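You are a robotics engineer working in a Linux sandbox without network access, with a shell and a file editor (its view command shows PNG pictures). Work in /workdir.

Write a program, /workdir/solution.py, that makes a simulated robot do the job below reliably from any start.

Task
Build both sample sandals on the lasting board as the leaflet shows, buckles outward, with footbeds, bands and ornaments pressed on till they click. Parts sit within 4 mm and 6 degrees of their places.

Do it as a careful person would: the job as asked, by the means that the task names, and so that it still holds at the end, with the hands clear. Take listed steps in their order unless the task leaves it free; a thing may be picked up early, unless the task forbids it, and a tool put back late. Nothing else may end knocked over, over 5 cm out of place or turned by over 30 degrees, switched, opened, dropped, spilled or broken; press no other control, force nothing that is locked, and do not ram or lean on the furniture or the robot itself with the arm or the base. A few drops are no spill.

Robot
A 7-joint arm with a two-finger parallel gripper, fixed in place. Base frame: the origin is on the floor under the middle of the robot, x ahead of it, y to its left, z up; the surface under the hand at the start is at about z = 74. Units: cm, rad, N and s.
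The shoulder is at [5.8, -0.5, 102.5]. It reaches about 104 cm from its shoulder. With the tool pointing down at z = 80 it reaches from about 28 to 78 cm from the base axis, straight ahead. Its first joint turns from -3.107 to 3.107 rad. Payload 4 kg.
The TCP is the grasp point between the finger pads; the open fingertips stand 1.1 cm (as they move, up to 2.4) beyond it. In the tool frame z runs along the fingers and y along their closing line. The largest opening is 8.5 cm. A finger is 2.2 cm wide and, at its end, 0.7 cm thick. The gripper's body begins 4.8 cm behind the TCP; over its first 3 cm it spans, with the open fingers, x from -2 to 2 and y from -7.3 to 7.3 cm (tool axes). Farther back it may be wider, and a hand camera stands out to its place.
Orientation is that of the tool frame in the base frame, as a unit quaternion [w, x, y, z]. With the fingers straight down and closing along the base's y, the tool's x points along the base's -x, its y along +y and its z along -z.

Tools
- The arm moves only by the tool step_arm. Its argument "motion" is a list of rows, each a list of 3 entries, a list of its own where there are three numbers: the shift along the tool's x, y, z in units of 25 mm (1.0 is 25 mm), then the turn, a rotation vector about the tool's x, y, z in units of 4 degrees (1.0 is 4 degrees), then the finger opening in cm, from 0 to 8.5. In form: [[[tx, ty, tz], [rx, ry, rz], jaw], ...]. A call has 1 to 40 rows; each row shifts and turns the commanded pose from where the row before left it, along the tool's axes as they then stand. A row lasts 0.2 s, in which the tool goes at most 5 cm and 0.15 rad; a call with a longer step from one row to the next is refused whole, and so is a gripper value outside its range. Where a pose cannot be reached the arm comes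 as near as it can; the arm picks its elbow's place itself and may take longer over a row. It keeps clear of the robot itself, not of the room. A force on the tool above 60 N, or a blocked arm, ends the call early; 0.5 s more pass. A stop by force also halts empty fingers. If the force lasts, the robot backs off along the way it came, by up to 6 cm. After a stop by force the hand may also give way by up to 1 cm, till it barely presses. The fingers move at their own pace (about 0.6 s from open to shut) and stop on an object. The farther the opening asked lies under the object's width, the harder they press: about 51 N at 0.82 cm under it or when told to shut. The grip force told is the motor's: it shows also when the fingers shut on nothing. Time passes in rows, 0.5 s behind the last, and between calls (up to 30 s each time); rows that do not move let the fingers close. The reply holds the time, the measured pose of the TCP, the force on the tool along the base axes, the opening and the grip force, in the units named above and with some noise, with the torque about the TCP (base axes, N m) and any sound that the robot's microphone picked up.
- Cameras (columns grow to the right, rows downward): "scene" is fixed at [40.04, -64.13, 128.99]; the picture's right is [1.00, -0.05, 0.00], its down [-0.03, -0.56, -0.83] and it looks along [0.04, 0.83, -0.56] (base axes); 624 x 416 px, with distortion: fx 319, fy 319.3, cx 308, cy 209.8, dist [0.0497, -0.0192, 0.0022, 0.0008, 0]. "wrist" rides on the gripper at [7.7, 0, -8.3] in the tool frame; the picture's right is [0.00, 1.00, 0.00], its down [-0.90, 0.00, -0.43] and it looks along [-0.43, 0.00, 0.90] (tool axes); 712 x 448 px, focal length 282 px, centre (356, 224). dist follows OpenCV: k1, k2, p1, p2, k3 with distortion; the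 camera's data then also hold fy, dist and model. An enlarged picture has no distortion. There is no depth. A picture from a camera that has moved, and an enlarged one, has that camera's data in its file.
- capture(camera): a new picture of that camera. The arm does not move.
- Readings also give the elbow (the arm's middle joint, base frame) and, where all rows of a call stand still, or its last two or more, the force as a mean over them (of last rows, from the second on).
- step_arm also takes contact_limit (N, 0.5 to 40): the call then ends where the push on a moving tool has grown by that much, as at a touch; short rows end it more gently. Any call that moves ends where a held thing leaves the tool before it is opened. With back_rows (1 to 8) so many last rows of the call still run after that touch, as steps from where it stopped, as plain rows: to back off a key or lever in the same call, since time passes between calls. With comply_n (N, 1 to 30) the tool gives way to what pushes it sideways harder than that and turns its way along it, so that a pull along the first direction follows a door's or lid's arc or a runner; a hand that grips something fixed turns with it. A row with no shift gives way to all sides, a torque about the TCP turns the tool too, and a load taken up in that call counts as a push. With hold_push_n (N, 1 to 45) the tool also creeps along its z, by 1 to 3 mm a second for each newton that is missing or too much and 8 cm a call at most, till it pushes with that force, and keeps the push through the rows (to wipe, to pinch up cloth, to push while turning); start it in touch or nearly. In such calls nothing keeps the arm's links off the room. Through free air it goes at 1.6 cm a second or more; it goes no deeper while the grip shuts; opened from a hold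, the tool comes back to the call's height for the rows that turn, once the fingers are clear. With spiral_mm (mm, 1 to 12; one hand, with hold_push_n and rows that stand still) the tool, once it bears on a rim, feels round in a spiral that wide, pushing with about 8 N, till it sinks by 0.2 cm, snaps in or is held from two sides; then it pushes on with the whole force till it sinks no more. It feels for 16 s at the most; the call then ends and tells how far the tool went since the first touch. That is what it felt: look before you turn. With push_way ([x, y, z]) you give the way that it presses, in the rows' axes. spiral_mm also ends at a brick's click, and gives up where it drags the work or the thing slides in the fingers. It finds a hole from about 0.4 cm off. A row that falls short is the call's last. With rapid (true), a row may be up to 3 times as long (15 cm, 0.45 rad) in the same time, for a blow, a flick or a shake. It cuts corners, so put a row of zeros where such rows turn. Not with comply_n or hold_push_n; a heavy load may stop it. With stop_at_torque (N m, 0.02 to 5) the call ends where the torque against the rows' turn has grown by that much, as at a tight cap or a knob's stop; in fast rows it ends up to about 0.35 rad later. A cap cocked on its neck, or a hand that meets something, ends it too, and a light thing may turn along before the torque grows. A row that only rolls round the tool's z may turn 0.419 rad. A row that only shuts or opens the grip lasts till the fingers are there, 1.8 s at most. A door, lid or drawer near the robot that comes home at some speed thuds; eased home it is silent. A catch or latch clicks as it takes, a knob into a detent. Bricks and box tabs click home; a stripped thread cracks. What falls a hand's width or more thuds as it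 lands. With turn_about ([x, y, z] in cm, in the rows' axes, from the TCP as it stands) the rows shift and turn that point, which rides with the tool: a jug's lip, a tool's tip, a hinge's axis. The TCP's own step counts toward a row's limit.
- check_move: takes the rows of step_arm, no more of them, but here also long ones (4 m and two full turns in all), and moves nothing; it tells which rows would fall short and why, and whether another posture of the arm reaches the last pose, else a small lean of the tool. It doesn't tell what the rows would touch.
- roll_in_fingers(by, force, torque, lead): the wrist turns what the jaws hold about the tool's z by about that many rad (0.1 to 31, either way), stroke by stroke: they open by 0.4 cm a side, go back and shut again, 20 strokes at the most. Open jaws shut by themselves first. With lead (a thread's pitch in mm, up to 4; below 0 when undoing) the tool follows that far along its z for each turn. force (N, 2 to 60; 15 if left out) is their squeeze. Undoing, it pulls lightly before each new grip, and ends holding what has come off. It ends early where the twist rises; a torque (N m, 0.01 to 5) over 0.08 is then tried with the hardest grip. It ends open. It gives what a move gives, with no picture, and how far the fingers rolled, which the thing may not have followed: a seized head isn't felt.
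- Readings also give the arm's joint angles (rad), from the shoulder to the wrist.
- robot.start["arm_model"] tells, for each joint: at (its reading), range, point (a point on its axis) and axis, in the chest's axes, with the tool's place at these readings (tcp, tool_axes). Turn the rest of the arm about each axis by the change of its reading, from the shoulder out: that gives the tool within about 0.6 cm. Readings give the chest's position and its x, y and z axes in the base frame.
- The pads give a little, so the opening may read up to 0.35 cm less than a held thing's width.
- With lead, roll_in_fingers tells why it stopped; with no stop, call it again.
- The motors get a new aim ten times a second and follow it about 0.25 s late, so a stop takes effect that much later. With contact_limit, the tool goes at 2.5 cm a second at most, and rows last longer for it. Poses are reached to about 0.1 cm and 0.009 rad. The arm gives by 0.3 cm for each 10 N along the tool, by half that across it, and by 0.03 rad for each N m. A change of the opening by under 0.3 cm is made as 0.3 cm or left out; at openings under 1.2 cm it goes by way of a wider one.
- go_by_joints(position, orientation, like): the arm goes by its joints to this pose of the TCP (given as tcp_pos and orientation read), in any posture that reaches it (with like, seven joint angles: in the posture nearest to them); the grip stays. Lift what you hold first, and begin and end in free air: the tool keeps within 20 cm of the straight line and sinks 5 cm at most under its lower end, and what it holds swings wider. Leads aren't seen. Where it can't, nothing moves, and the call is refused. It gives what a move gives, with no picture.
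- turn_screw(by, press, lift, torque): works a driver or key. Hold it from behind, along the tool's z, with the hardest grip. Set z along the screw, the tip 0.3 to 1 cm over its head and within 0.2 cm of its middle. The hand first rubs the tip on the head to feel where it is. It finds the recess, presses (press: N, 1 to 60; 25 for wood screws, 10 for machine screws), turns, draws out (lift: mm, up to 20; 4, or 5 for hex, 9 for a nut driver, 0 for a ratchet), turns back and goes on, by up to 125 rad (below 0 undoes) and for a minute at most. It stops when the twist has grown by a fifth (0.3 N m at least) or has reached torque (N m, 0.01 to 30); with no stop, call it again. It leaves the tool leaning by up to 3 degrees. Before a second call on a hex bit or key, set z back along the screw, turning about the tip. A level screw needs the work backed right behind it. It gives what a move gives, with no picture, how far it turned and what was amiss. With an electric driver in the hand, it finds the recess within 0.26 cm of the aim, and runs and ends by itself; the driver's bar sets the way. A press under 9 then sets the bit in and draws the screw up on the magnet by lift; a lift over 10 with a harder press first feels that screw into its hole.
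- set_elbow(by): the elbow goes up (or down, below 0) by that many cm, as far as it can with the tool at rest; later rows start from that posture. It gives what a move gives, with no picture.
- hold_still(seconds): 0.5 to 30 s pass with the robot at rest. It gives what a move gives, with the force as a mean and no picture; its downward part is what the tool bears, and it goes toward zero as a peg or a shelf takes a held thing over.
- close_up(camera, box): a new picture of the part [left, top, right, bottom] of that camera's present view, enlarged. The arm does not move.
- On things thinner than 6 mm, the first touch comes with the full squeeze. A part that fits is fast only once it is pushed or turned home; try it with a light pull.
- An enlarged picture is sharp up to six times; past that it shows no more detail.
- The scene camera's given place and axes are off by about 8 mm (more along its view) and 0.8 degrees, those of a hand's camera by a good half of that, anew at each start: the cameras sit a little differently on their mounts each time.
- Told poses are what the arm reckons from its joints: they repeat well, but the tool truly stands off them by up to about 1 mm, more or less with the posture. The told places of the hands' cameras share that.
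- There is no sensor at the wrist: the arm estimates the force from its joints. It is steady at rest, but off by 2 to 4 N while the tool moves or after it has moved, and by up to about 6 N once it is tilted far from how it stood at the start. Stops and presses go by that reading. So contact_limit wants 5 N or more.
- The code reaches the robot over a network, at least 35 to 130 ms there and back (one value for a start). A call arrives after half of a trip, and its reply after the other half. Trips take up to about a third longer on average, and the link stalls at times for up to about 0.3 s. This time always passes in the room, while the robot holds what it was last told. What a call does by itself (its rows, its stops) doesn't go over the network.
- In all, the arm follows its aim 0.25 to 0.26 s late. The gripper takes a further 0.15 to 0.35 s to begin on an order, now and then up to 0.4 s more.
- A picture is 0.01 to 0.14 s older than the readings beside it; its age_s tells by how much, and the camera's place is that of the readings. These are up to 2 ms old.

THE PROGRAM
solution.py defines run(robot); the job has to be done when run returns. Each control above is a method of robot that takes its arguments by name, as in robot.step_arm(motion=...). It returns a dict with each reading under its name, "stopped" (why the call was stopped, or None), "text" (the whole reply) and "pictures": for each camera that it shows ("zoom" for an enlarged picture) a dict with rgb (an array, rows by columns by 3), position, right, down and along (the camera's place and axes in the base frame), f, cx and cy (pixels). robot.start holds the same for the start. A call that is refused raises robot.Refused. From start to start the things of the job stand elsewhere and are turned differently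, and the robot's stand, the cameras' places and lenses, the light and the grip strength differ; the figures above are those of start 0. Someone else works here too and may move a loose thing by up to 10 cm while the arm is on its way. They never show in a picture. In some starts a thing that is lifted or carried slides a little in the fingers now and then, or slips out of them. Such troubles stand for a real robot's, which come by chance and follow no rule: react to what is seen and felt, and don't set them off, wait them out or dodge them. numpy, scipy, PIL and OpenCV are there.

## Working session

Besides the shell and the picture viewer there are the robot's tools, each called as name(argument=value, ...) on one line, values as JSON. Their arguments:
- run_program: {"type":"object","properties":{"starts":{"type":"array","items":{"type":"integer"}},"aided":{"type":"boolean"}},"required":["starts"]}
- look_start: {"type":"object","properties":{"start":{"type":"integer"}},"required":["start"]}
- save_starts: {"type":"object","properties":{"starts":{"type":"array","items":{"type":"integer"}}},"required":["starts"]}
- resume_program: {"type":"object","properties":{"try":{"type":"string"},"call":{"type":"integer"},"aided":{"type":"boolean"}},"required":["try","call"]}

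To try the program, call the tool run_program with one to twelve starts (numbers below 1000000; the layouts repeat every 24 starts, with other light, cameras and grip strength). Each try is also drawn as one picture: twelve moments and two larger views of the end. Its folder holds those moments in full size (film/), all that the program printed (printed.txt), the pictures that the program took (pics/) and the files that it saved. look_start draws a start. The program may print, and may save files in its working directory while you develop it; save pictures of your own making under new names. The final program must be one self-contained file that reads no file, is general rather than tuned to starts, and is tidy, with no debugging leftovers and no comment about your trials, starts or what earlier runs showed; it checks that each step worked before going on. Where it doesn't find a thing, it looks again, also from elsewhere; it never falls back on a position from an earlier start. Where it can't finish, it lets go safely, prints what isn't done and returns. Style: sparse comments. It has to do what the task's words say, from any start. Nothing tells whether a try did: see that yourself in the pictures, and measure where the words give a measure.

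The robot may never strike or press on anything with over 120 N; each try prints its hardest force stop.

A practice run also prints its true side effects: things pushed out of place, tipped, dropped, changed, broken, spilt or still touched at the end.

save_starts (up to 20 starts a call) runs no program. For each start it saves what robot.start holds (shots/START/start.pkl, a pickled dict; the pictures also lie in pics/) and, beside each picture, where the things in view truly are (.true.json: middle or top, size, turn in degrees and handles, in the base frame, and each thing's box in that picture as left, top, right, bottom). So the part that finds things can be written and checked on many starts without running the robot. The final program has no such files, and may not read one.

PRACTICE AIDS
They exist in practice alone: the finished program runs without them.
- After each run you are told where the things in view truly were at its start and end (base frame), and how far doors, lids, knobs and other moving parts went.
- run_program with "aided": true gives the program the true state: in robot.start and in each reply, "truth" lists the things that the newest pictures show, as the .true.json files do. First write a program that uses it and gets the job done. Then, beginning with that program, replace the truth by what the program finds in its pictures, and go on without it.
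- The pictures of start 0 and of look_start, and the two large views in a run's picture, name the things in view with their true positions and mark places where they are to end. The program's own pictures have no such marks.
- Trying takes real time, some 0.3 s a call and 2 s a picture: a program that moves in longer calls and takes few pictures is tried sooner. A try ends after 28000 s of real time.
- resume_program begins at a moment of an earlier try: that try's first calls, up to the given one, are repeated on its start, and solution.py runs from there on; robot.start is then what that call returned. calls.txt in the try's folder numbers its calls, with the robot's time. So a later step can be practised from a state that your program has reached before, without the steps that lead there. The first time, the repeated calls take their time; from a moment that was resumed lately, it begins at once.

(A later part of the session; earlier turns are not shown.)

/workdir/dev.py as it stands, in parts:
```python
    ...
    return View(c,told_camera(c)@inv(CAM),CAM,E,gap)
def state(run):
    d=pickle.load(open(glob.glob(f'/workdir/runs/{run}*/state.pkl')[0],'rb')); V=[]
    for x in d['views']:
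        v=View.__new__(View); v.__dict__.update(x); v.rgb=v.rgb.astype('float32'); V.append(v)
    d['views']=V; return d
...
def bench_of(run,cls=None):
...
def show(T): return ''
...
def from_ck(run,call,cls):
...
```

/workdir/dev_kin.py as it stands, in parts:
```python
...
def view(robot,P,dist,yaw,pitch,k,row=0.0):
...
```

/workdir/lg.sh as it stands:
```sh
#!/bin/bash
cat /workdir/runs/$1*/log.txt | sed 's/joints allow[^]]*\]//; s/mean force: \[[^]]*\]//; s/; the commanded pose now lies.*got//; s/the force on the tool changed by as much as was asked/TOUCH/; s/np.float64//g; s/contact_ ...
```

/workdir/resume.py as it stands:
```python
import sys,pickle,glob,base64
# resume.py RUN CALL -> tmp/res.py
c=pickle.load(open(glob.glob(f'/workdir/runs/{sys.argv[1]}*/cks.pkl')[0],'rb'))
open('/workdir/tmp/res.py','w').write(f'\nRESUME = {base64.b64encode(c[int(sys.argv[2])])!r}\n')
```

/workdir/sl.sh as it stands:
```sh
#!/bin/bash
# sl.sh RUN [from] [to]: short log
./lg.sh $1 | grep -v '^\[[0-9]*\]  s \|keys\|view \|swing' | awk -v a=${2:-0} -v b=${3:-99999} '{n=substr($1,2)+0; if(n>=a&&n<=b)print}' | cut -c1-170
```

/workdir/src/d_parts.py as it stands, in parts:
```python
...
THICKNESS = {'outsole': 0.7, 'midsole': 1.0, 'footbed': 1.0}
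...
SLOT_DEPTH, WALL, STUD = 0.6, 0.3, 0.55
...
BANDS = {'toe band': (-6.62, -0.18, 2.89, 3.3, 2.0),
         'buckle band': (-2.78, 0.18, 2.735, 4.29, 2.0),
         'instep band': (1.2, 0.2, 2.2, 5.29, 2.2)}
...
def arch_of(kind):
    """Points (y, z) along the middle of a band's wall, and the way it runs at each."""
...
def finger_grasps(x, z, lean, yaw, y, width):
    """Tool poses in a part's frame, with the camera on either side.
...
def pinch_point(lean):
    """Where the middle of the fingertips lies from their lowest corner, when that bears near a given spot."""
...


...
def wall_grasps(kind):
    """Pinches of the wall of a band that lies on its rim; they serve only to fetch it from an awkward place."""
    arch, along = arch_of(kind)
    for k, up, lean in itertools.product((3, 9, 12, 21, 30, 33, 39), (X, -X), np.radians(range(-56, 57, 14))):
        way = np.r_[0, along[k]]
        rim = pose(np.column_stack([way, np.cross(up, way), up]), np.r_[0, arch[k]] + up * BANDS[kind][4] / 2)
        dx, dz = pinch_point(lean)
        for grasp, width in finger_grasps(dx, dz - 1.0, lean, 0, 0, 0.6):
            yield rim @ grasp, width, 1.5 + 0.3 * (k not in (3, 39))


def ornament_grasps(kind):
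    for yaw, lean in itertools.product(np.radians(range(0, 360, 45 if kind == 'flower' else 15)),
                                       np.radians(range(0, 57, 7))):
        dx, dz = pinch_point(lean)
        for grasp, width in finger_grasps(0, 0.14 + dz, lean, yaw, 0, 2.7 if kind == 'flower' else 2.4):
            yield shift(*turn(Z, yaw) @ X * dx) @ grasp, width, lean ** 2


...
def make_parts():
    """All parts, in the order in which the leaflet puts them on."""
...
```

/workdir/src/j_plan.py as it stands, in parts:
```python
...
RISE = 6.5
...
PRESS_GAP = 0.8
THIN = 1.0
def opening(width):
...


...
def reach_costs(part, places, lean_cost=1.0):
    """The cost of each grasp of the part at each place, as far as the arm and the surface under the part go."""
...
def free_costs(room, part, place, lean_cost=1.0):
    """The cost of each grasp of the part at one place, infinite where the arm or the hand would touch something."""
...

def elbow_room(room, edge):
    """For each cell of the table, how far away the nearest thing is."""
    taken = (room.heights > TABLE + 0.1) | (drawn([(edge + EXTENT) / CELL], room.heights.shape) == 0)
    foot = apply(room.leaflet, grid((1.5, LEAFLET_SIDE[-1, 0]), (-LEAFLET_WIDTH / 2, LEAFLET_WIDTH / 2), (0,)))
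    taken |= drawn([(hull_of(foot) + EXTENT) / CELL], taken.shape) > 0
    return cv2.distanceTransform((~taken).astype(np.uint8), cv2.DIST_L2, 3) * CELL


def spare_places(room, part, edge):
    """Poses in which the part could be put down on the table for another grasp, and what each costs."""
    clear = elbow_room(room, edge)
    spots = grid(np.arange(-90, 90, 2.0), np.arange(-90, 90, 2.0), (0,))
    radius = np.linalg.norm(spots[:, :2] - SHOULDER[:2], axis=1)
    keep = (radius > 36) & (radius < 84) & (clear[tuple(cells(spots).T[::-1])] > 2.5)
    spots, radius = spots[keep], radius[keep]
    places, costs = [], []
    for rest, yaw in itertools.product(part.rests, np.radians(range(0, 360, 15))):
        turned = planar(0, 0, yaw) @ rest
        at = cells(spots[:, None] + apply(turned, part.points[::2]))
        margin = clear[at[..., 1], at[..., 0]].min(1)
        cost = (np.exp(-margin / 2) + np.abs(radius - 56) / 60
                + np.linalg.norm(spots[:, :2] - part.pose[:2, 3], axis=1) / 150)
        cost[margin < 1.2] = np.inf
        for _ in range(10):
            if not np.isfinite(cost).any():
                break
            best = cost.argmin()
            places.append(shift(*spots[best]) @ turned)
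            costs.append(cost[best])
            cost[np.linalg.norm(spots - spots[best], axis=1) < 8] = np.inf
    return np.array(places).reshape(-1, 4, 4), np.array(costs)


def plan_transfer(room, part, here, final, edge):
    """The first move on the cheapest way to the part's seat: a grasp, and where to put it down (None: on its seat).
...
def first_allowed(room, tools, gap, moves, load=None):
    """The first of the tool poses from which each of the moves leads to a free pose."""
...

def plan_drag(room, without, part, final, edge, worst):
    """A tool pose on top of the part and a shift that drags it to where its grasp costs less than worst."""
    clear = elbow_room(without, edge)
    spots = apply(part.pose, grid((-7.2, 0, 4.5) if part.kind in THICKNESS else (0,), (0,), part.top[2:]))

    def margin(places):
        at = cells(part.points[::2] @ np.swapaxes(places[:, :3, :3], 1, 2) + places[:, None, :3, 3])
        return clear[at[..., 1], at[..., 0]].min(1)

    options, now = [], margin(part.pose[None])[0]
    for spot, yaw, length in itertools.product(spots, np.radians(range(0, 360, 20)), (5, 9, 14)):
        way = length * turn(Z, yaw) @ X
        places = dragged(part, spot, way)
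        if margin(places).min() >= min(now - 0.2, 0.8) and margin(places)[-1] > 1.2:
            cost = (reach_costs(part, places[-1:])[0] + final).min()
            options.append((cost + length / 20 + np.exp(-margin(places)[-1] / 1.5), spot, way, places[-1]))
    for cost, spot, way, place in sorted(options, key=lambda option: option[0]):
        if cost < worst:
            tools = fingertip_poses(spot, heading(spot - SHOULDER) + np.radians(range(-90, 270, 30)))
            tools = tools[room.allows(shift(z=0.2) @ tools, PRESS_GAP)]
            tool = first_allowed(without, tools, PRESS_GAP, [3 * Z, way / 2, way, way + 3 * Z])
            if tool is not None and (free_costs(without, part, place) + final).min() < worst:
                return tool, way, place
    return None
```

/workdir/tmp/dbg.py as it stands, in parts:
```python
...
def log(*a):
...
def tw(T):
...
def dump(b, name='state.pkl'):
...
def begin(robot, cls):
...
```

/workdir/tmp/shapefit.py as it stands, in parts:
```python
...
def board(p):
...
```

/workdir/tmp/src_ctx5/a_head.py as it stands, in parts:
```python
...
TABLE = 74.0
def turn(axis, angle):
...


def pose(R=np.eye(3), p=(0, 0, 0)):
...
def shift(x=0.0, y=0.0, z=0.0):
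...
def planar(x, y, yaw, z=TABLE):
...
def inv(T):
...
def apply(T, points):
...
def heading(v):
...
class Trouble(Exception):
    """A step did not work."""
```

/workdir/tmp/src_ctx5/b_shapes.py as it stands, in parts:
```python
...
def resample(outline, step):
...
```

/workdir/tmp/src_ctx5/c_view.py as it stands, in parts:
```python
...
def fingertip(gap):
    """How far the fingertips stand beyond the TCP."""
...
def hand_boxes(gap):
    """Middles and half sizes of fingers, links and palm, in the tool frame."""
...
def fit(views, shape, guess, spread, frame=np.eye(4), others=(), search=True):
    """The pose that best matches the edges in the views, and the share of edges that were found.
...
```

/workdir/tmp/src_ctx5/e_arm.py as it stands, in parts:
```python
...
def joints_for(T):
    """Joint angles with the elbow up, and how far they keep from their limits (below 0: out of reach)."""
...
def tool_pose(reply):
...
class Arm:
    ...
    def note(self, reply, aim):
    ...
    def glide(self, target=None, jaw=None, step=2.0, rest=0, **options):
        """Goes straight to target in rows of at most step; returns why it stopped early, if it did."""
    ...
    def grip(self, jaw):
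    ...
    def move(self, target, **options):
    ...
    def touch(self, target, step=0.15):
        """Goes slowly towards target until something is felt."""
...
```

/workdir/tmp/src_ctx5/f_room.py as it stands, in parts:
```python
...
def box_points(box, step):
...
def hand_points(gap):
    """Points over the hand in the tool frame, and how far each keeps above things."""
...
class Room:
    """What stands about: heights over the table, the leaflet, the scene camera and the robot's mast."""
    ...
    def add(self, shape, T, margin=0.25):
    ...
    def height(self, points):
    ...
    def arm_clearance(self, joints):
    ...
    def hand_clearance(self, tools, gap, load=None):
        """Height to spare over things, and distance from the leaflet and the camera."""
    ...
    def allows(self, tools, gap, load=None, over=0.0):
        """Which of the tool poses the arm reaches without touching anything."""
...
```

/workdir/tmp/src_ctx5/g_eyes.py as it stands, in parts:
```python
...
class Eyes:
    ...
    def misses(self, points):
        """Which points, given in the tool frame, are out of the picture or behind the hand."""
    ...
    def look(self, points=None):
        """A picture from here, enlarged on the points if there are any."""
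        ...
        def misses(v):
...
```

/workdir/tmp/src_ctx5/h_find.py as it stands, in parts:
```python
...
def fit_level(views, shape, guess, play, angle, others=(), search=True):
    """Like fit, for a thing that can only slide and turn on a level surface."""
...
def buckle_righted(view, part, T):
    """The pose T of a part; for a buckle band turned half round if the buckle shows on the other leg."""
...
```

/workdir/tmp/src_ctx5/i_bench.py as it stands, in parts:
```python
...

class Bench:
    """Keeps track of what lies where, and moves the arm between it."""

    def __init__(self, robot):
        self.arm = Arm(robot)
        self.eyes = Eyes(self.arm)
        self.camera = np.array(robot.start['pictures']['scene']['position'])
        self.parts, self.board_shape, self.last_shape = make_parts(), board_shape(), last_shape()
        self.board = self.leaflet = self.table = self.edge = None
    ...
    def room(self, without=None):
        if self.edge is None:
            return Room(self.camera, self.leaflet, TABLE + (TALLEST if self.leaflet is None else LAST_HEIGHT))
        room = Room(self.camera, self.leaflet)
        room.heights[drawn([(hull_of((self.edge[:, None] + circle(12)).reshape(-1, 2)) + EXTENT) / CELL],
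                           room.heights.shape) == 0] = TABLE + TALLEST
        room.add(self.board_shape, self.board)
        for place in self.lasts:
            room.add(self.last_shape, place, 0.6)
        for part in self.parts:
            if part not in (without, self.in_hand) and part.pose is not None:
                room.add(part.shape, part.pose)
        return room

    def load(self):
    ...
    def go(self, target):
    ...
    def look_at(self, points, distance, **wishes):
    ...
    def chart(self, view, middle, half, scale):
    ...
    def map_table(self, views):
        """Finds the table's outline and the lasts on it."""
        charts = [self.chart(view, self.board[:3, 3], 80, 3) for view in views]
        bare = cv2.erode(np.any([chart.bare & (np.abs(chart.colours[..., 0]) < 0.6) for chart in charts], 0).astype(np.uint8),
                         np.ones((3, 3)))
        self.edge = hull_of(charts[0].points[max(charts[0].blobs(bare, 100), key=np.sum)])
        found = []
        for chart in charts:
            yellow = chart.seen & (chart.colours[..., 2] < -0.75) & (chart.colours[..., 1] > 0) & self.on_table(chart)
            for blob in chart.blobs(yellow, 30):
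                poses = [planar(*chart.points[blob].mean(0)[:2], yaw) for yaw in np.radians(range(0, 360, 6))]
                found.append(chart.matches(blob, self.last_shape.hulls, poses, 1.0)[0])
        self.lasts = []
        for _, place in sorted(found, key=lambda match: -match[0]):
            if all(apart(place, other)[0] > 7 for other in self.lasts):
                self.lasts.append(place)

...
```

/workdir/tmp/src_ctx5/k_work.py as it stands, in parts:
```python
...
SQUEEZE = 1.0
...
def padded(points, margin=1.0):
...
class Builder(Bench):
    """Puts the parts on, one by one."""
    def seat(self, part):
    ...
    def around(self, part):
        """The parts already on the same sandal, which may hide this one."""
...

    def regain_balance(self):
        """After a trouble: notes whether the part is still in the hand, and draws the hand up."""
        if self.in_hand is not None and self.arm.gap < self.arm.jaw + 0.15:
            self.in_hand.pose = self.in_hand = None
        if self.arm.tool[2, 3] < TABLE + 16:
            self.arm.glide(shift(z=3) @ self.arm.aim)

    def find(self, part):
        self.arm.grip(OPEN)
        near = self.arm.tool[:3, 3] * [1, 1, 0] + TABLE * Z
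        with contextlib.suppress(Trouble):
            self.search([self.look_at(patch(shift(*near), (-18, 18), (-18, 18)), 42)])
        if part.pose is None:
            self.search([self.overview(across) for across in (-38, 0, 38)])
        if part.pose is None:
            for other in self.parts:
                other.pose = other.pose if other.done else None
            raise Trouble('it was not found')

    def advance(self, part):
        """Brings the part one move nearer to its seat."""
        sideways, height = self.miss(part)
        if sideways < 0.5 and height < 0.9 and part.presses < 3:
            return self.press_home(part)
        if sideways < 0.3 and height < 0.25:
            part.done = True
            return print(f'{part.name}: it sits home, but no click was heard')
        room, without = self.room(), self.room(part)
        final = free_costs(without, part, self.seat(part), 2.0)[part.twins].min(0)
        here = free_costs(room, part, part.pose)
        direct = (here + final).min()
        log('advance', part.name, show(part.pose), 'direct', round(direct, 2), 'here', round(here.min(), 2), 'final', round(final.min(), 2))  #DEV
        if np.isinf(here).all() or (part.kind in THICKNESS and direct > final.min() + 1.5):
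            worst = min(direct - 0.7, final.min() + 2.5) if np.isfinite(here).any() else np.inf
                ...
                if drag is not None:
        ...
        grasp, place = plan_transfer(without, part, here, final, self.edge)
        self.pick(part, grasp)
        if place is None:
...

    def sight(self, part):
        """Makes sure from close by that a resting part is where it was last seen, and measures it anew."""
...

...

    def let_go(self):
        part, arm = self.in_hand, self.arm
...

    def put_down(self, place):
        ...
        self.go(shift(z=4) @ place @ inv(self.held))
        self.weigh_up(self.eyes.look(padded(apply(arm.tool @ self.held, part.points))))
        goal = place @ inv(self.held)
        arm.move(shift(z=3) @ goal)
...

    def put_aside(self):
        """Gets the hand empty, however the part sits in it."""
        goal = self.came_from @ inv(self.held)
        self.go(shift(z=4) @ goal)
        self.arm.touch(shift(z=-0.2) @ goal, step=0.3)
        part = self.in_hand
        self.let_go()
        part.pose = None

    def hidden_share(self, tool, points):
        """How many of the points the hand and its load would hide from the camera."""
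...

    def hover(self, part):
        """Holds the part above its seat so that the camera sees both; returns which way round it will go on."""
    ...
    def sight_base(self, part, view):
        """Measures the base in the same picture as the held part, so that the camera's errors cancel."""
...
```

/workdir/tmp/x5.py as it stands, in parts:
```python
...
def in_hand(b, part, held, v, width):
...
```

```bash
cd /workdir && python3 - <<'E'
def sub(f,a,b,n=1):
    s=open(f).read(); assert s.count(a)>=1,(f,a); open(f,'w').write(s.replace(a,b) if n==0 else s.replace(a,b,n))
f='src/d_parts.py'
s=open(f).read()
a=s.index('    for k, up, lean in itertools.product((3, 9'); b=s.index('def ornament_grasps')
s=s[:a]+'''    spots = [np.argmax(along @ (np.cos(angle), np.sin(angle))) for angle in np.radians((93, 135, 180, 225, 267))]
    for k, up, lean in itertools.product(spots, (1, -1), np.radians(range(-56, 57, 14))):
        way, curved = np.r_[0, along[k]], k in spots[1:-1]
        rim = pose(np.column_stack([way, np.cross(up * X, way), up * X]), np.r_[up * BANDS[kind][4] / 2, arch[k]])
        dx, dz = pinch_point(lean)
        for grasp, width in finger_grasps(dx, dz - 1.0, lean, 0, 0.2 * up * curved, WALL + 0.4):
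            yield rim @ grasp, width, 1.5 + 0.3 * curved


'''+s[b:]
open(f,'w').write(s)
E
cat > tmp/t1.py <<'E'
exec(open('dev.py').read())
b=from_ck('024_start7',217,Builder)
part=[p for p in b.parts if not p.done and p.kind=='instep band'][0]
print(part.name, part.pose[:3,3], len(part.grasps))
mid=apply(part.pose,part.points.mean(0))
P0=part.pose.copy()
for yaw in range(0,360,20):
    part.pose=shift(*mid)@pose(turn(Z,np.radians(yaw)))@shift(*-mid)@P0
    t=time.time()
    room,without=b.room(),b.room(part)
    final=free_costs(without,part,b.seat(part),2.0)[part.twins].min(0)
    here=free_costs(room,part,part.pose)
    try:
        g,pl=plan_transfer(without,part,here,final,b.edge)
        T=part.pose@part.grasps[g]
        print(yaw,np.isfinite(here).sum(),'w',part.widths[g].round(1),'cost',part.costs[g].round(2),'lean',np.degrees(np.arccos(-T[2,2])).round(),'camz',T[2,0].round(1),'slack',joints_for(T)[1].round(2),None if pl is None else pl[:3,3].round(0),round(time.time()-t,1))
    except Trouble as e: print(yaw,np.isfinite(here).sum(),e)
E
python3 tmp/t1.py
```

```text
right instep band [60.964 70.032 75.1  ] 328
0 1 w 0.7 cost 1.8 lean 42.0 camz 0.7 slack 0.33 [38. 57. 75.] 0.3
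20 10 w 4.7 cost 0.0 lean 40.0 camz -0.6 slack 0.24 [41. 49. 75.] 0.2
40 9 w 4.7 cost 0.0 lean 40.0 camz 0.6 slack 0.28 [41. 49. 75.] 0.3
60 12 w 4.7 cost 0.0 lean 40.0 camz -0.6 slack 0.4 [41. 49. 75.] 0.3
80 5 w 0.7 cost 1.5 lean 42.0 camz -0.7 slack 0.2 [42. 57. 75.] 0.4
100 1 w 0.7 cost 1.8 lean 42.0 camz 0.7 slack 0.33 [43. 57. 75.] 0.3
120 2 w 0.7 cost 1.8 lean 42.0 camz -0.7 slack 0.12 [43. 57. 75.] 0.4
140 1 w 0.7 cost 1.8 lean 42.0 camz 0.7 slack 0.33 [42. 57. 75.] 0.4
160 2 w 0.7 cost 1.8 lean 42.0 camz -0.7 slack 0.15 [41. 49. 75.] 0.3
180 1 w 0.7 cost 1.8 lean 42.0 camz 0.7 slack 0.33 [40. 49. 75.] 0.3
200 4 w 0.7 cost 1.5 lean 56.0 camz 0.8 slack 0.38 [39. 61. 75.] 0.4
220 6 w 4.7 cost 0.12 lean 44.0 camz 0.7 slack 0.24 None 0.0
240 7 w 4.7 cost 0.16 lean 48.0 camz 0.7 slack 0.29 None 0.0
260 2 w 0.7 cost 1.8 lean 42.0 camz 0.7 slack 0.3 [41. 48. 75.] 0.2
280 2 w 0.7 cost 1.8 lean 42.0 camz 0.7 slack 0.29 [41. 48. 75.] 0.2
300 0 it cannot be gripped
320 1 w 0.7 cost 1.8 lean 42.0 camz 0.7 slack 0.32 [39. 61. 75.] 0.4
340 2 w 0.7 cost 1.8 lean 42.0 camz 0.7 slack 0.3 [38. 57. 75.] 0.3
```

```bash
cd /workdir && sed -i 's/np.radians((93, 135, 180, 225, 267))/np.radians((93, 120, 150, 180, 210, 240, 267))/; s/for k, up, lean in itertools.product(spots, (1, -1), np.radians(range(-56, 57, 14)))/for k, up, lean in itertools.product(spots, (1, -1), np.radians(range(-54, 55, 9)))/; s/0.2 \* up \* curved, WALL + 0.4/0.2 * up * curved, WALL + 0.6/' src/d_parts.py && python3 tmp/t1.py && cat > tmp/t2.py <<'E'
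exec(open('dev.py').read())
b=from_ck('024_start13',371,Builder)
part=[p for p in b.parts if not p.done][0]
print(part.name, part.pose[:3,3], len(part.grasps), b.board[:3,3], [l[:2,3] for l in b.lasts])
room,without=b.room(),b.room(part)
final=free_costs(without,part,b.seat(part),2.0)[part.twins].min(0)
here=free_costs(room,part,part.pose)
print(np.isfinite(here).sum(), part.widths[np.isfinite(here)])
# lasts silhouettes
import glob
for run in sorted(glob.glob('runs/02[34]_*')):
    name=run.split('/')[1]
    d=state(name if not name.endswith('start1') else name+'/') if False else None
E
python3 tmp/t2.py; grep -n "glob.glob" dev.py | head
```

```text
right instep band [60.964 70.032 75.1  ] 512
0 7 w 0.9 cost 1.8 lean 45.0 camz 0.7 slack 0.27 [38. 57. 75.] 0.5
20 17 w 4.7 cost 0.0 lean 40.0 camz -0.6 slack 0.24 [41. 49. 75.] 0.3
40 13 w 4.7 cost 0.0 lean 40.0 camz 0.6 slack 0.28 [41. 49. 75.] 0.3
60 17 w 4.7 cost 0.0 lean 40.0 camz -0.6 slack 0.4 [41. 49. 75.] 0.3
80 7 w 0.9 cost 1.5 lean 45.0 camz 0.7 slack 0.3 [42. 57. 75.] 0.5
100 4 w 0.9 cost 1.8 lean 45.0 camz 0.7 slack 0.32 [41. 56. 75.] 0.5
120 6 w 0.9 cost 1.8 lean 45.0 camz 0.7 slack 0.32 [42. 57. 75.] 0.5
140 1 w 0.9 cost 1.8 lean 45.0 camz 0.7 slack 0.2 [42. 57. 75.] 0.5
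160 3 w 0.9 cost 1.8 lean 45.0 camz 0.7 slack 0.26 [42. 57. 75.] 0.5
180 0 it cannot be gripped
200 3 w 0.9 cost 1.5 lean 54.0 camz 0.8 slack 0.29 [40. 49. 75.] 0.4
220 7 w 4.7 cost 0.12 lean 44.0 camz 0.7 slack 0.24 None 0.0
240 9 w 4.7 cost 0.16 lean 48.0 camz 0.7 slack 0.29 None 0.0
260 0 it cannot be gripped
280 2 w 0.9 cost 1.8 lean 45.0 camz 0.7 slack 0.2 [42. 57. 75.] 0.4
300 2 w 0.9 cost 1.8 lean 45.0 camz 0.7 slack 0.31 [39. 61. 75.] 0.4
320 5 w 0.9 cost 1.8 lean 45.0 camz 0.7 slack 0.23 [38. 57. 75.] 0.5
340 7 w 0.9 cost 1.8 lean 45.0 camz 0.7 slack 0.21 [38. 57. 75.] 0.4
left toe band [ 40.463 -15.13   75.001] 512 [67.175 12.961 73.987] [array([ 43.84 , -30.108]), array([ 33.644, -30.406])]
14 [0.9 0.9 0.9 0.9 0.9 0.9 0.9 0.9 0.9 0.9 0.9 0.9 0.9 0.9]
2:for f in sorted(glob.glob('/workdir/src/*.py')): exec(compile(open(f).read(),f,'exec'))
20:    f=[x for x in glob.glob(f'/workdir/runs/{run}*/pics/{n:03d}_*.png') if 'scene' not in x][0]
24:    d=pickle.load(open(glob.glob(f'/workdir/runs/{run}*/state.pkl')[0],'rb')); V=[]
32:    d=state(run); n=int(glob.glob(f'/workdir/runs/{run}*')[0].split('start')[1]); b=(cls or Bench)(Fake(n))
60:    b=bench_of(run,cls); d=pickle.loads(pickle.load(open(glob.glob(f'/workdir/runs/{run}*/cks.pkl')[0],'rb'))[call])
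```

```bash
cd /workdir && cat > tmp/t2.py <<'E'
exec(open('dev.py').read())
b=from_ck('024_start7',217,Builder)
part=[p for p in b.parts if not p.done and p.kind=='instep band'][0]
mid=apply(part.pose,part.points.mean(0))
P0=part.pose.copy()
for yaw in (140,180,260):
    part.pose=shift(*mid)@pose(turn(Z,np.radians(yaw)))@shift(*-mid)@P0
    room,without=b.room(),b.room(part)
    c=reach_costs(part,part.pose[None])[0]
    for g in np.flatnonzero(np.isfinite(c)):
        T=part.pose@part.grasps[g]
        pts,keep=hand_points(opening(part.widths[g])); w=apply(T,pts); ov=w[:,2]-room.height(w)-keep; k=ov.argmin()
        print(yaw,g,part.grasps[g][:3,3].round(1),'lean',np.degrees(np.arccos(-T[2,2])).round(),'camz',T[2,0].round(1),'arm',room.arm_clearance(joints_for(T)[0]).round(1),'over',ov.min().round(2),pts[k].round(1),'without',without.allows(T[None],opening(part.widths[g])))
E
python3 tmp/t2.py
```

```text
140 277 [ 2.4 -0.4  5.7] lean 54.0 camz 0.8 arm 1.5 over -0.19 [-1.1  1.2  1. ] without [ True]
140 327 [ 2.6 -1.2  5.1] lean 45.0 camz 0.7 arm 4.2 over 0.38 [-0.4 -1.2  2.4] without [ True]
140 381 [ 2.4 -2.3  4. ] lean 54.0 camz 0.8 arm -0.1 over 0.19 [-1.1  1.2  0.4] without [False]
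180 222 [2.6 0.7 5.5] lean 45.0 camz -0.7 arm 3.3 over -0.02 [ 1.1 -2.5  1. ] without [ True]
180 223 [2.6 0.7 5.5] lean 45.0 camz 0.7 arm 3.3 over -0.02 [-1.1  2.5  1. ] without [ True]
180 225 [2.4 0.6 5.8] lean 54.0 camz 0.8 arm 2.4 over -0.19 [-1.1  1.2  1. ] without [ True]
180 274 [ 2.6 -0.1  5.6] lean 45.0 camz -0.7 arm 3.5 over -0.02 [ 1.1 -2.5  1. ] without [ True]
180 275 [ 2.6 -0.1  5.6] lean 45.0 camz 0.7 arm 3.5 over -0.02 [-1.1  2.5  1. ] without [ True]
180 277 [ 2.4 -0.4  5.7] lean 54.0 camz 0.8 arm 2.6 over -0.19 [-1.1  2.5  1. ] without [ True]
260 92 [1.1 0.  3.3] lean 60.0 camz 0.9 arm -3.1 over 0.29 [-1.1 -3.8  1.9] without [False]
260 356 [2.4 0.4 5.7] lean 54.0 camz 0.8 arm 2.3 over -0.19 [-1.1 -2.5  1. ] without [ True]
260 358 [2.6 0.1 5.6] lean 45.0 camz 0.7 arm 3.1 over -0.02 [-1.1 -1.2  1. ] without [ True]
260 359 [2.6 0.1 5.6] lean 45.0 camz -0.7 arm 3.1 over -0.02 [1.1 1.2 1. ] without [ True]
260 410 [ 2.6 -0.7  5.5] lean 45.0 camz 0.7 arm 3.7 over -0.02 [-1.1 -2.5  1. ] without [ True]
```

```bash
cd /workdir && cat > tmp/t2.py <<'E'
exec(open('dev.py').read())
P=make_parts()
for part in (P[6],P[8],P[10]):
    idx=np.flatnonzero(part.widths<THIN)
    fingers=np.vstack([box_points(box,0.1) for box in hand_boxes(opening(0.9))[[2,3,5,6]]])
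    arch,along=arch_of(part.kind); wall=resample(arch,0.05)[0]; wall=wall[~((np.abs(wall[:,1])<1e-6)&(np.abs(wall[:,0])<BANDS[part.kind][2]-.01))][:,:2]
    tree=KDTree(wall); out=[]
    for g in idx:
        w=apply(part.grasps[g],fingers); w=w[np.abs(w[:,0])<BANDS[part.kind][4]/2]
        out.append(tree.query(w[:,1:])[0].min()-0.15)
    print(part.kind); print(np.array(out).reshape(7,2,13,2)[:,0,:,0].round(2))
E
python3 tmp/t2.py
```

```text
instep band
[[ 0.93  0.95  0.95  0.85  0.82  0.88  0.93  0.94  0.93  0.94  0.94  0.91  0.84]
 [ 0.73  0.8   0.51  0.04 -0.08  0.13  0.39  0.54  0.67  0.62  0.44  0.28 -0.06]
 [ 0.26  0.49  0.62  0.2   0.07  0.3   0.55  0.37  0.2   0.29  0.59  0.45  0.09]
 [ 0.12  0.43  0.59  0.17  0.05  0.27  0.54  0.27  0.05  0.17  0.59  0.43  0.12]
 [ 0.09  0.45  0.59  0.29  0.2   0.37  0.55  0.3   0.07  0.2   0.62  0.49  0.26]
 [-0.06  0.28  0.43  0.63  0.67  0.54  0.39  0.13 -0.08  0.04  0.51  0.8   0.73]
 [ 0.84  0.91  0.94  0.94  0.93  0.94  0.93  0.88  0.82  0.85  0.95  0.95  0.93]]
buckle band
[[0.93 0.94 0.91 0.71 0.64 0.76 0.87 0.91 0.93 0.93 0.88 0.83 0.68]
 [0.71 0.8  0.7  0.24 0.13 0.34 0.58 0.72 0.67 0.73 0.62 0.48 0.2 ]
 [0.27 0.52 0.65 0.57 0.49 0.62 0.61 0.39 0.2  0.31 0.72 0.71 0.54]
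 [0.63 0.8  0.8  0.68 0.56 0.77 0.8  0.77 0.56 0.68 0.8  0.8  0.63]
 [0.54 0.71 0.72 0.31 0.2  0.39 0.61 0.62 0.49 0.57 0.65 0.52 0.27]
 [0.2  0.48 0.62 0.73 0.67 0.72 0.58 0.34 0.13 0.24 0.7  0.8  0.71]
 [0.68 0.83 0.88 0.93 0.93 0.91 0.87 0.76 0.64 0.71 0.91 0.94 0.93]]
toe band
[[0.96 0.93 0.79 0.38 0.27 0.47 0.69 0.8  0.88 0.86 0.73 0.6  0.34]
 [0.53 0.7  0.65 0.21 0.11 0.3  0.54 0.62 0.49 0.56 0.58 0.44 0.17]
 [0.13 0.41 0.56 0.65 0.59 0.66 0.51 0.27 0.06 0.18 0.63 0.78 0.63]
 [0.8  0.8  0.8  0.8  0.8  0.8  0.8  0.8  0.8  0.8  0.8  0.8  0.8 ]
 [0.63 0.78 0.63 0.18 0.06 0.27 0.51 0.66 0.59 0.65 0.56 0.41 0.13]
 [0.17 0.44 0.58 0.56 0.49 0.62 0.54 0.3  0.1  0.22 0.65 0.7  0.53]
 [0.34 0.6  0.73 0.86 0.88 0.81 0.69 0.47 0.27 0.38 0.79 0.93 0.96]]
```

```bash
cd /workdir && python3 - <<'E'
def sub(f,a,b,n=1):
    s=open(f).read(); assert s.count(a)>=1,(f,a); open(f,'w').write(s.replace(a,b) if n==0 else s.replace(a,b,n))
f='src/d_parts.py'
sub(f,"np.radians(range(-54, 55, 9))","np.radians((0, 36, -36, 45, -45, 54, -54))")
sub(f,'''        dx, dz = pinch_point(lean)
        for grasp, width in finger_grasps(dx, dz - 1.0, lean, 0, 0.2 * up * curved, WALL + 0.6):''','''        for grasp, width in finger_grasps(-lean, pinch_point(lean)[1] - 1.0, lean, 0, 0.2 * up * curved, WALL + 0.6):''')
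E
sed -i 's/reshape(7,2,13,2)/reshape(7,2,7,2)/' tmp/t2.py; python3 tmp/t2.py | head -9; sed -i 's/here=free_costs(room,/here=free_costs(without,/' tmp/t1.py; python3 tmp/t1.py | cut -c1-60 | awk '{printf "%s:%s/%s/%s  ", $1,$2,$4,$6}'
```

```text
instep band
[[0.93 0.95 0.94 0.95 0.95 0.94 0.95]
 [0.39 0.49 0.46 0.53 0.55 0.39 0.49]
 [0.55 0.64 0.62 0.68 0.69 0.59 0.63]
 [0.54 0.62 0.62 0.69 0.69 0.61 0.61]
 [0.55 0.62 0.64 0.69 0.68 0.63 0.59]
 [0.39 0.46 0.49 0.56 0.53 0.49 0.39]
 [0.93 0.94 0.95 0.96 0.95 0.95 0.94]]
buckle band
right:instep/[60.964/75.1  0:6/0.9/1.8  20:17/4.7/0.0  40:12/4.7/0.0  60:17/4.7/0.0  80:7/0.9/1.5  100:4/0.9/1.8  120:6/0.9/1.8  140:2/0.9/1.8  160:6/0.9/1.8  180:6/0.9/1.8  200:4/0.9/1.5  220:10/4.7/0.12  240:12/4.7/0.16  260:4/0.9/1.8  280:2/0.9/1.8  300:6/0.9/1.8  320:5/0.9/1.8  340:5/0.9/1.8  
```

```bash
cd /workdir && python3 - <<'E'
def sub(f,a,b,n=1):
    s=open(f).read(); assert s.count(a)>=1,(f,a); open(f,'w').write(s.replace(a,b) if n==0 else s.replace(a,b,n))
f='src/i_bench.py'
sub(f,'''                poses = [planar(*chart.points[blob].mean(0)[:2], yaw) for yaw in np.radians(range(0, 360, 6))]
''','''                middle = chart.points[blob].mean(0)
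                poses = [planar(*middle[:2], narrow_end(chart.points[blob] - middle) + yaw)
                         for yaw in np.radians(range(-18, 19, 6))]
''')
sub(f,'''class Bench:''','''def narrow_end(points):
    """The heading in which a long patch of centred points tapers."""
    axis = np.linalg.eigh(points.T @ points)[1][:, -1]
    return heading(axis * np.sum((points @ axis) ** 3))


class Bench:''')
sub(f,"room.add(self.last_shape, place, 0.6)","room.add(self.last_shape, shift(z=1) @ place, 1.0)")
sub('dev.py',"def state(run):\n    d=pickle.load(open(glob.glob(f'/workdir/runs/{run}*/state.pkl')[0],'rb'))","def rdir(run): return sorted(glob.glob(f'/workdir/runs/{run}*'),key=len)[0]\ndef state(run):\n    d=pickle.load(open(rdir(run)+'/state.pkl','rb'))")
sub('dev.py',"int(glob.glob(f'/workdir/runs/{run}*')[0].split('start')[1])","int(rdir(run).split('start')[1].split('_')[0])")
sub('dev.py',"glob.glob(f'/workdir/runs/{run}*/cks.pkl')[0]","rdir(run)+'/cks.pkl'")
E
cat > tmp/t2.py <<'E'
exec(open('dev.py').read())
for run in sorted(glob.glob('runs/02[34]_*')):
    name=run.split('/')[1]; b=bench_of(name); vs=b.views[:8]
    k=[i for i,v in enumerate(vs) if v.camera[2,3]>TABLE+35][-3:]
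    b.map_table([vs[i] for i in k])
    print(name,k,[((inv(b.board)@l)[:2,3].round(1).tolist(),np.degrees(heading((inv(b.board)@l)[:,0])).round()) for l in b.lasts])
E
python3 tmp/t2.py
```

```text
023_start1 [1, 2, 3] [([-23.3, -43.0], np.float64(-89.0)), ([-33.2, -42.9], np.float64(-89.0))]
023_start2 [1, 2, 3] [([-32.9, -42.9], np.float64(-89.0)), ([-23.4, -43.0], np.float64(-94.0))]
023_start3 [1, 2, 3] [([-23.1, -42.9], np.float64(-89.0)), ([-33.3, -43.2], np.float64(-89.0))]
023_start4 [1, 2, 3] [([-23.2, -42.9], np.float64(-88.0)), ([-33.4, -43.1], np.float64(-89.0))]
024_start10 [1, 2, 3] [([-22.9, -43.0], np.float64(-88.0)), ([-33.0, -43.3], np.float64(-89.0))]
024_start11 [1, 2, 3] [([-32.9, -42.9], np.float64(-89.0)), ([-23.4, -43.2], np.float64(-94.0))]
024_start12 [1, 2, 3] [([-23.2, -42.7], np.float64(-88.0)), ([-33.3, -42.8], np.float64(-92.0))]
024_start13 [1, 2, 3] [([-23.2, -42.8], np.float64(-88.0)), ([-33.0, -42.9], np.float64(-89.0))]
024_start6 [1, 2, 3] [([-23.1, -42.9], np.float64(-88.0)), ([-33.3, -43.2], np.float64(-89.0))]
024_start7 [1, 2, 3] [([-23.2, -43.1], np.float64(-89.0)), ([-33.3, -43.1], np.float64(-89.0))]
024_start8 [2, 3, 6] []
024_start9 [1, 2, 3] [([-23.1, -43.0], np.float64(-88.0)), ([-32.9, -43.0], np.float64(-89.0))]
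```

```bash
cd /workdir && python3 - <<'E'
f='src/k_work.py'
s=open(f).read()
def between(a,b,new):
    global s
    i=s.index(a); j=s.index(b,i+1); s=s[:i]+new+s[j:]
def sub(a,b):
    global s
    assert a in s,a; s=s.replace(a,b,1)
between('    def regain_balance','    def find','''    def regain_balance(self):
        """After a trouble: notes whether the part is still in the hand, and draws the hand up."""
        if self.in_hand is not None and self.width > THIN and self.arm.gap < self.arm.jaw + 0.15:
            self.in_hand.pose = self.in_hand = None
        if self.arm.tool[2, 3] < TABLE + 16:
            self.arm.glide(shift(z=3) @ self.arm.aim)

''')
between('        room, without = self.room(), self.room(part)','        self.pick(part, grasp)','''        room = self.room(part)
        final = free_costs(room, part, self.seat(part), 2.0)[part.twins].min(0)
        here = free_costs(room, part, part.pose)
        direct = (here + final).min()
        log('advance', part.name, show(part.pose), 'direct', round(direct, 2), 'here', round(here.min(), 2), 'final', round(final.min(), 2))  #DEV
        if part.kind not in BANDS and (np.isinf(here).all() or part.kind in THICKNESS and direct > final.min() + 1.5):
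            worst = min(direct - 0.7, final.min() + 2.5) if np.isfinite(here).any() else np.inf
            for costs in (final, np.zeros(len(final))):
                drag = plan_drag(room, part, costs, self.edge, worst)
                if drag is not None:
                    return self.drag(part, *drag)
                if np.isfinite(here).any():
                    break
        grasp, place = plan_transfer(room, part, here, final, self.edge)
''')
between('    def sight(self','    def let_go','''    def sighted(self, part, view):
        """Measures a resting part anew, if the view shows it near where it was last seen."""
        for play, angle in ((0.6, 0.1), (1.8, 0.35)):
            with contextlib.suppress(Trouble):
                place, share = fit_level([view], part.shape, part.pose, play, angle, self.around(part))
                log('sight', show(part.pose), show(place), round(share, 2))  #DEV
                if share > 0.62:
                    part.pose = buckle_righted(view, part, place)
                    return True
        return False

    def approach(self, part, grasp):
        """Brings the hand over a resting part, making sure that this still lies where it was seen."""
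        expected = apply(part.pose, part.points)
        self.go(shift(z=RISE) @ part.pose @ grasp)
        hidden = self.eyes.misses(apply(inv(self.arm.tool), expected)).mean() > 0.5
        seen = not hidden and self.sighted(part, self.eyes.look(padded(expected, 1.5)))
        if not seen and not self.sighted(part, self.look_at(padded(expected, 2.5), 30)):
            part.pose = None
            raise Trouble('it is not where it was')
        moved = np.linalg.norm(apply(part.pose, part.points) - expected, axis=1).max()
        goal = part.pose @ grasp
        if moved > 3 or moved > 0.5 and not self.room(part).allows(goal[None], self.arm.jaw, over=-0.1)[0]:
            raise Trouble('it lies otherwise than was thought')
        if not seen:
            self.go(shift(z=RISE) @ goal)
        self.arm.move(shift(z=RISE - 1) @ goal)
        return goal

    def forget_near(self, place):
        for part in self.parts:
            if not part.done and part.pose is not None and np.linalg.norm(part.pose[:2, 3] - place[:2]) < 16:
                part.pose = None

    def drag(self, part, tool, way):
        log('drag', show(tool), way.round(1))  #DEV
        arm = self.arm
        arm.grip(PRESS_GAP)
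        tool = self.approach(part, inv(part.pose) @ tool)
        arm.touch(shift(z=1) @ tool, step=0.4)
        if not arm.stopped:
            arm.touch(shift(z=0.2 - part.top[2]) @ tool)
        part.pose = None
        if not arm.stopped or abs(arm.tool[2, 3] - tool[2, 3]) > 0.6:
            raise Trouble('the fingers did not come down on its top')
        arm.move(shift(z=-0.15) @ arm.aim)
        arm.move(shift(*way) @ arm.aim, step=0.6)
        arm.move(shift(z=3.5) @ arm.aim)
        self.find(part)

    def pick(self, part, choice):
        arm, grasp, width = self.arm, part.grasps[choice], part.widths[choice]
        log('pick', grasp[:3, 3].round(2), 'width', round(width, 2), 'lean', np.degrees(np.arctan2((part.pose @ grasp)[2, 0], -(part.pose @ grasp)[2, 2])).round())  #DEV
        arm.grip(opening(width))
        goal = self.approach(part, grasp)
        arm.touch(goal, step=0.4)
        if arm.tool[2, 3] > goal[2, 3] + 0.35:
            self.forget_near(goal[:3, 3])
            raise Trouble('the fingers came down on something')
        arm.grip(width - SQUEEZE)
        if not -1 < arm.gap - width < 0.6:
            part.pose = None
            arm.grip(opening(width))
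            raise Trouble('the fingers missed it')
        held = inv(arm.tool) @ part.pose
        self.in_hand, self.width, self.picked_at = part, width, goal
        self.held = shift(y=-(held @ grasp)[1, 3]) @ held
        arm.move(shift(z=RISE) @ arm.aim, step=1.5)

    def weigh_up(self, view):
        """Measures how the part sits in the fingers; it may have slid and swung about their closing line."""
        part, expected = self.in_hand, view.tool @ self.held
        squeezed = (self.arm.gap - 0.16) / self.width if part.kind == 'outsole' else 1
        shape, frame = part.shape.squeezed(self.held, squeezed), inv(self.held) @ shift(z=fingertip(self.width) - 0.5)
        guesses = [(expected, [0.3, 0.2, 0.2, 0.02, 0.03, 0.025])]
        guesses += [(expected @ frame @ pose(turn(Y, swing)) @ inv(frame), [1.3, 0.15, 1.0, 0.03, 0.1, 0.04])
                    for swing in np.radians(sorted(range(-40, 41, 8), key=abs))]
        place, share = None, 0
        for k, (guess, spread) in enumerate(guesses):
            with contextlib.suppress(Trouble):
                found = fit([view], shape, guess, spread, frame, self.around(part))
                place, share = found if found[1] > share + 0.04 * (k > 0) else (place, share)
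            if share > 0.87:
                break
        log('in hand', k, place is not None and tw(inv(view.tool) @ place @ inv(self.held)), round(share, 2))  #DEV
        if share < 0.65:
            raise Trouble('it has slid in the fingers')
        self.held = inv(view.tool) @ place
        if buckle_righted(view, part, place) is not place:
            raise Trouble('its buckle is on the other side')

''')
sub('''        self.weigh_up(self.eyes.look(padded(apply(arm.tool @ self.held, part.points))))
        goal = place''','''        if self.width > THIN:
            self.weigh_up(self.eyes.look(padded(apply(arm.tool, self.load()))))
        goal = place''')
between('    def put_aside','    def hidden_share','''    def put_aside(self):
        """Puts the part back where it was picked up, however it sits in the fingers."""
        part, sag = self.in_hand, TABLE - apply(self.picked_at, self.load())[:, 2].min()
        self.go(shift(z=4 + max(sag, 0)) @ self.picked_at)
        self.arm.touch(self.picked_at, step=0.3)
        self.let_go()
        part.pose = None

''')
open(f,'w').write(s)
f='src/j_plan.py'; s=open(f).read()
sub('def plan_drag(room, without, part','def plan_drag(room, part')
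sub('elbow_room(without, edge)','elbow_room(room, edge)')
sub('''            tools = tools[room.allows(shift(z=0.2) @ tools, PRESS_GAP)]
            tool = first_allowed(without, tools, PRESS_GAP, [3 * Z, way / 2, way, way + 3 * Z])
            if tool is not None and (free_costs(without, part, place) + final).min() < worst:
                return tool, way, place''','''            tools = tools[Room(room.camera, level=spot[2] - 0.2).hand_clearance(tools, PRESS_GAP)[0] > 0]
            tool = first_allowed(room, tools, PRESS_GAP, [0 * Z, RISE * Z, way / 2, way, way + 3 * Z])
            if tool is not None and (free_costs(room, part, place) + final).min() < worst:
                return tool, way''')
open(f,'w').write(s)
E
grep -n "came_from" src/*.py
```

```text
(no output)
```

```bash
cd /workdir && python3 - <<'E'
f='src/j_plan.py'; s=open(f).read()
def sub(a,b):
    global s
    assert a in s,a; s=s.replace(a,b,1)
sub("tools[Room(room.camera, level=spot[2] - 0.2).hand_clearance(tools, PRESS_GAP)[0] > 0]","tools[alone.hand_clearance(shift(z=0.2) @ tools, PRESS_GAP)[0] > 0]")
sub("    clear = elbow_room(room, edge)\n    spots = apply(part.pose","    clear, alone = elbow_room(room, edge), Room(room.camera)\n    alone.add(part.shape, part.pose)\n    spots = apply(part.pose")
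open(f,'w').write(s)
E
cat > tmp/x8.py <<'E'
def mount(self, part):
    arm = self.arm
    for nudge in [(0.25, 0), (0, 0.25), (-0.2, -0.2), (0.15, -0.15), (0, 0)]:
        turned, height = self.hover(part)
        view = self.eyes.look(padded(np.vstack([apply(T, part.points) for T in (arm.tool @ self.held, self.seat(part))]), 1.5))
        self.weigh_up(view); self.sight_base(part, view)
        true = self.seat(part) @ turned @ inv(self.held)
        goal = self.seat(part) @ shift(*nudge) @ turned @ inv(self.held)
        arm.move(shift(z=height) @ goal); arm.move(shift(z=part.depth + 0.4) @ goal, rest=1)
        arm.touch(shift(z=-0.2) @ goal)
        log('touched', nudge, (arm.tool - true)[:3, 3].round(2))
        r = arm.robot.step_arm(motion=[[[0, 0, 0], [0, 0, 0], float(arm.jaw)]] * 2, hold_push_n=10, spiral_mm=4, push_way=(-arm.tool[2, :3]).tolist())
        arm.note(r, tool_pose(r)); log('SPIRAL', (arm.tool - true)[:3, 3].round(2), tw(inv(true) @ arm.tool), r['time'])
        arm.move(shift(z=height) @ arm.aim, step=0.6)
        log('up', tw(inv(arm.aim) @ arm.tool))
    raise SystemExit
Builder.mount = mount
def run(robot):
    b = begin(robot, Builder)
    try: b.add([p for p in b.parts if not p.done][0])
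    except SystemExit: pass
    finally: dump(b)
E
python3 resume.py 024_start6 227 && ./build.sh tmp/dbg.py tmp/res.py tmp/x8.py
```

```text
1889 solution.py
```

resume_program(try="024_start6", call=227)

```text
start 6: the program crashed; ended at 1000 s after 320 calls; force stops 0; side effects: none; picture: runs/025_start6/film.png
truly, at the start (base frame, cm): left outsole middle [67.8, 1.4, 75.1], turned 92.0 degrees; left midsole middle [67.5, 46.5, 74.5], turned 89.0 degrees; right outsole middle [69.8, 36.4, 75.1], turned 91.0 degrees; right midsole middle [70.0, -10.1, 74.5], turned 88.0 degrees; left footbed middle [72.5, -20.6, 74.5], turned 91.0 degrees; toe band middle [52.1, -5.1, 75.0], turned 74.0 degrees; flower ornament middle [51.2, 48.6, 74.5], turned 73.0 degrees; buckle band middle [47.3, 60.9, 75.0], turned 55.0 degrees; instep band middle [61.3, -34.2, 75.1], turned -94.0 degrees; concho ornament middle [50.2, 26.1, 74.5], turned 56.0 degrees; right footbed middle [67.9, 64.4, 74.5], turned 177.0 degrees; toe band middle [43.3, 50.5, 75.0], turned -54.0 degrees; flower ornament middle [44.1, -7.2, 74.5], turned 155.0 degrees; buckle band middle [52.7, -27.1, 75.0], turned 10.0 degrees; instep band middle [53.0, 36.0, 75.1], turned -146.0 degrees; concho ornament middle [52.2, 53.8, 74.5], turned -102.0 degrees
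truly, at the end (base frame, cm): left outsole middle [67.0, 12.6, 76.7], turned 90.0 degrees; left midsole middle [66.9, 12.6, 76.9], turned 90.0 degrees; right outsole middle [67.1, 23.4, 76.7], turned 90.0 degrees; right midsole middle [67.1, 23.4, 76.9], turned 90.0 degrees; left footbed middle [67.0, 12.6, 78.0], turned 90.0 degrees; toe band middle [52.1, -5.1, 75.0], turned 74.0 degrees; flower ornament middle [51.2, 48.6, 74.5], turned 73.0 degrees; buckle band middle [62.1, 12.5, 79.5], turned 89.0 degrees; instep band middle [68.1, 12.5, 80.8], turned 90.0 degrees; concho ornament middle [50.2, 26.1, 74.5], turned 56.0 degrees; right footbed middle [67.1, 23.4, 78.0], turned 90.0 degrees; flower ornament middle [44.1, -7.2, 74.5], turned 155.0 degrees; buckle band middle [52.7, -27.1, 75.0], turned 10.0 degrees; instep band middle [68.3, 23.5, 80.8], turned 90.0 degrees; concho ornament middle [52.2, 53.8, 74.5], turned -102.0 degrees; shoe last middle [34.0, -25.0, 77.8], turned 90.0 degrees
left buckle band: the arm stopped in row 6: the held thing left the tool; the commanded pose is now the measured one
left buckle band: it was not found
left buckle band: it was not found
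left buckle band: it was not found
left buckle band: it was not found
left buckle band: it was not found
left buckle band: it was not found
left buckle band: it was not found
left buckle band: it was not found
left buckle band: it was not found
Traceback (most recent call last):
  File "solution.py", line 1887, in run
    try: b.add([p for p in b.parts if not p.done][0])
         ~~~~~^^^^^^^^^^^^^^^^^^^^^^^^^^^^^^^^^^^^^^^
  File "solution.py", line 1526, in add
    raise Trouble(f'the {part.name} would not go on')
<run_path>.Trouble: the left buckle band would not go on
```

```bash
cd /workdir && ./sl.sh 025_start6 0 250 | head -20; ./lg.sh 025_start6 | grep -B6 -A6 "left the tool" | head -30 | cut -c1-200; ls runs/025_start6/film
```

```text
[228]     hold_still 0 {'seconds': 0.5} [34.34, 47.62, 82.64] F [2.8, -1.0, -1.1] gap 7.28 0.1  
[229] advance left buckle band (35.52,46.48,75.00 y45.0 t90.0) direct 2.19 here 0.0 final 0.0
[229] pick [1.37 0.   3.04] width 5.77 lean -44.0
[232] sight (35.52,46.48,75.00 y45.0 t90.0) (35.52,46.55,75.01 y45.1 t90.0) 0.95
[232] buckle 0.86 0.24
[236] hover [-0.6 -0.  -5.7]
[241] in hand 3 [-0.97 0.06 0.79 | 0.2 12.2 0.0] 0.91
[241] buckle 0.81 0.58
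[241] base (66.89,12.76,77.50 y89.5 t0.3) [0.03 0.04 -0.04 | -0.0 -0.0 0.2] 0.93
[244] touched (0.25, 0) [-0.24 -0.01  0.7 ]
[245] SPIRAL [0.05 0.14 0.14] [0.12 -0.14 -0.09 | -0.3 0.3 0.0] 467.1
[246] up [0.02 0.01 0.01 | 0.0 0.0 0.0]
[246] hover [-0.5  0.  -4.7]
[249] in hand 0 [0.02 0.06 -0.05 | 0.5 0.5 0.3] 0.9
[249] buckle 0.92 0.53
[249] base (66.92,12.80,77.46 y89.7 t0.3) [0.05 0.12 0.00 | -0.0 0.0 0.4] 0.95
[264]  s 5  [63.87, 12.75, 85.65] F [1.3, -1.0, 1.9] gap 5.53 41.9  
[265]  s 3  [63.94, 12.77, 82.97] F [1.7, -2.6, 0.9] gap 5.53 41.2  
[266]  s 8 {'cl': 6} [63.96, 12.77, 82.73] F [1.3, -2.1, 0.8] gap 5.53 41.4 stopped in row 6: TOUCH
[266] touched (0.15, -0.15) [-0.15  0.16  0.7 ]
[267]  s 2 {'hold_push_n': 10, 'spiral_mm': 4, 'push_way': [-0.06, -0.02, 1.0]} [64.13, 12.49, 82.18] F [1.2, -0.5, 2.1] gap 5.53 40.6 stopped in row 2: it sank and bears again, or is held from two si
[267] SPIRAL [ 0.02 -0.12  0.15] [0.03 0.12 -0.15 | 0.3 0.4 -0.2] 528.1
[268]  s 6  [64.12, 12.53, 85.31] F [1.9, -1.2, -0.2] gap 4.52 0.1 stopped in row 6: the held thing left the tool; the commanded pose is now the measured one  stopped in row 6: the held thing left the
[268] TROUBLE the arm stopped in row 6: the held thing left the tool; the commanded pose is now the measured one
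[269]  s 2  [64.14, 12.5, 88.32] F [2.6, 0.5, -0.6] gap 4.8 0.1  
[269] CHECKPOINT left buckle band
[270]  s 3  [64.14, 12.51, 88.3] F [2.6, 0.6, -0.7] gap 8.52 0.0   
[270]     swing [0.1, 0.78, -0.25, 1.25, 0.24, 1.07, -0.38] -> [0.22, 0.73, 0.0, 0.79, 0.15, 1.53, -1.0] [67.8, 8.9, 105.0]
[272] view 5
[272]     swing [0.2, 0.73, -0.01, 0.78, 0.15, 1.54, -1.0] -> [0.04, 0.57, 0.0, 0.93, 0.35, 1.65, -1.58] [59.9, -8.5, 111.1]
00_0s.png
01_48s.png
02_86s.png
03_128s.png
04_181s.png
05_226s.png
06_323s.png
07_406s.png
08_562s.png
09_777s.png
10_864s.png
11_1000s.png
```

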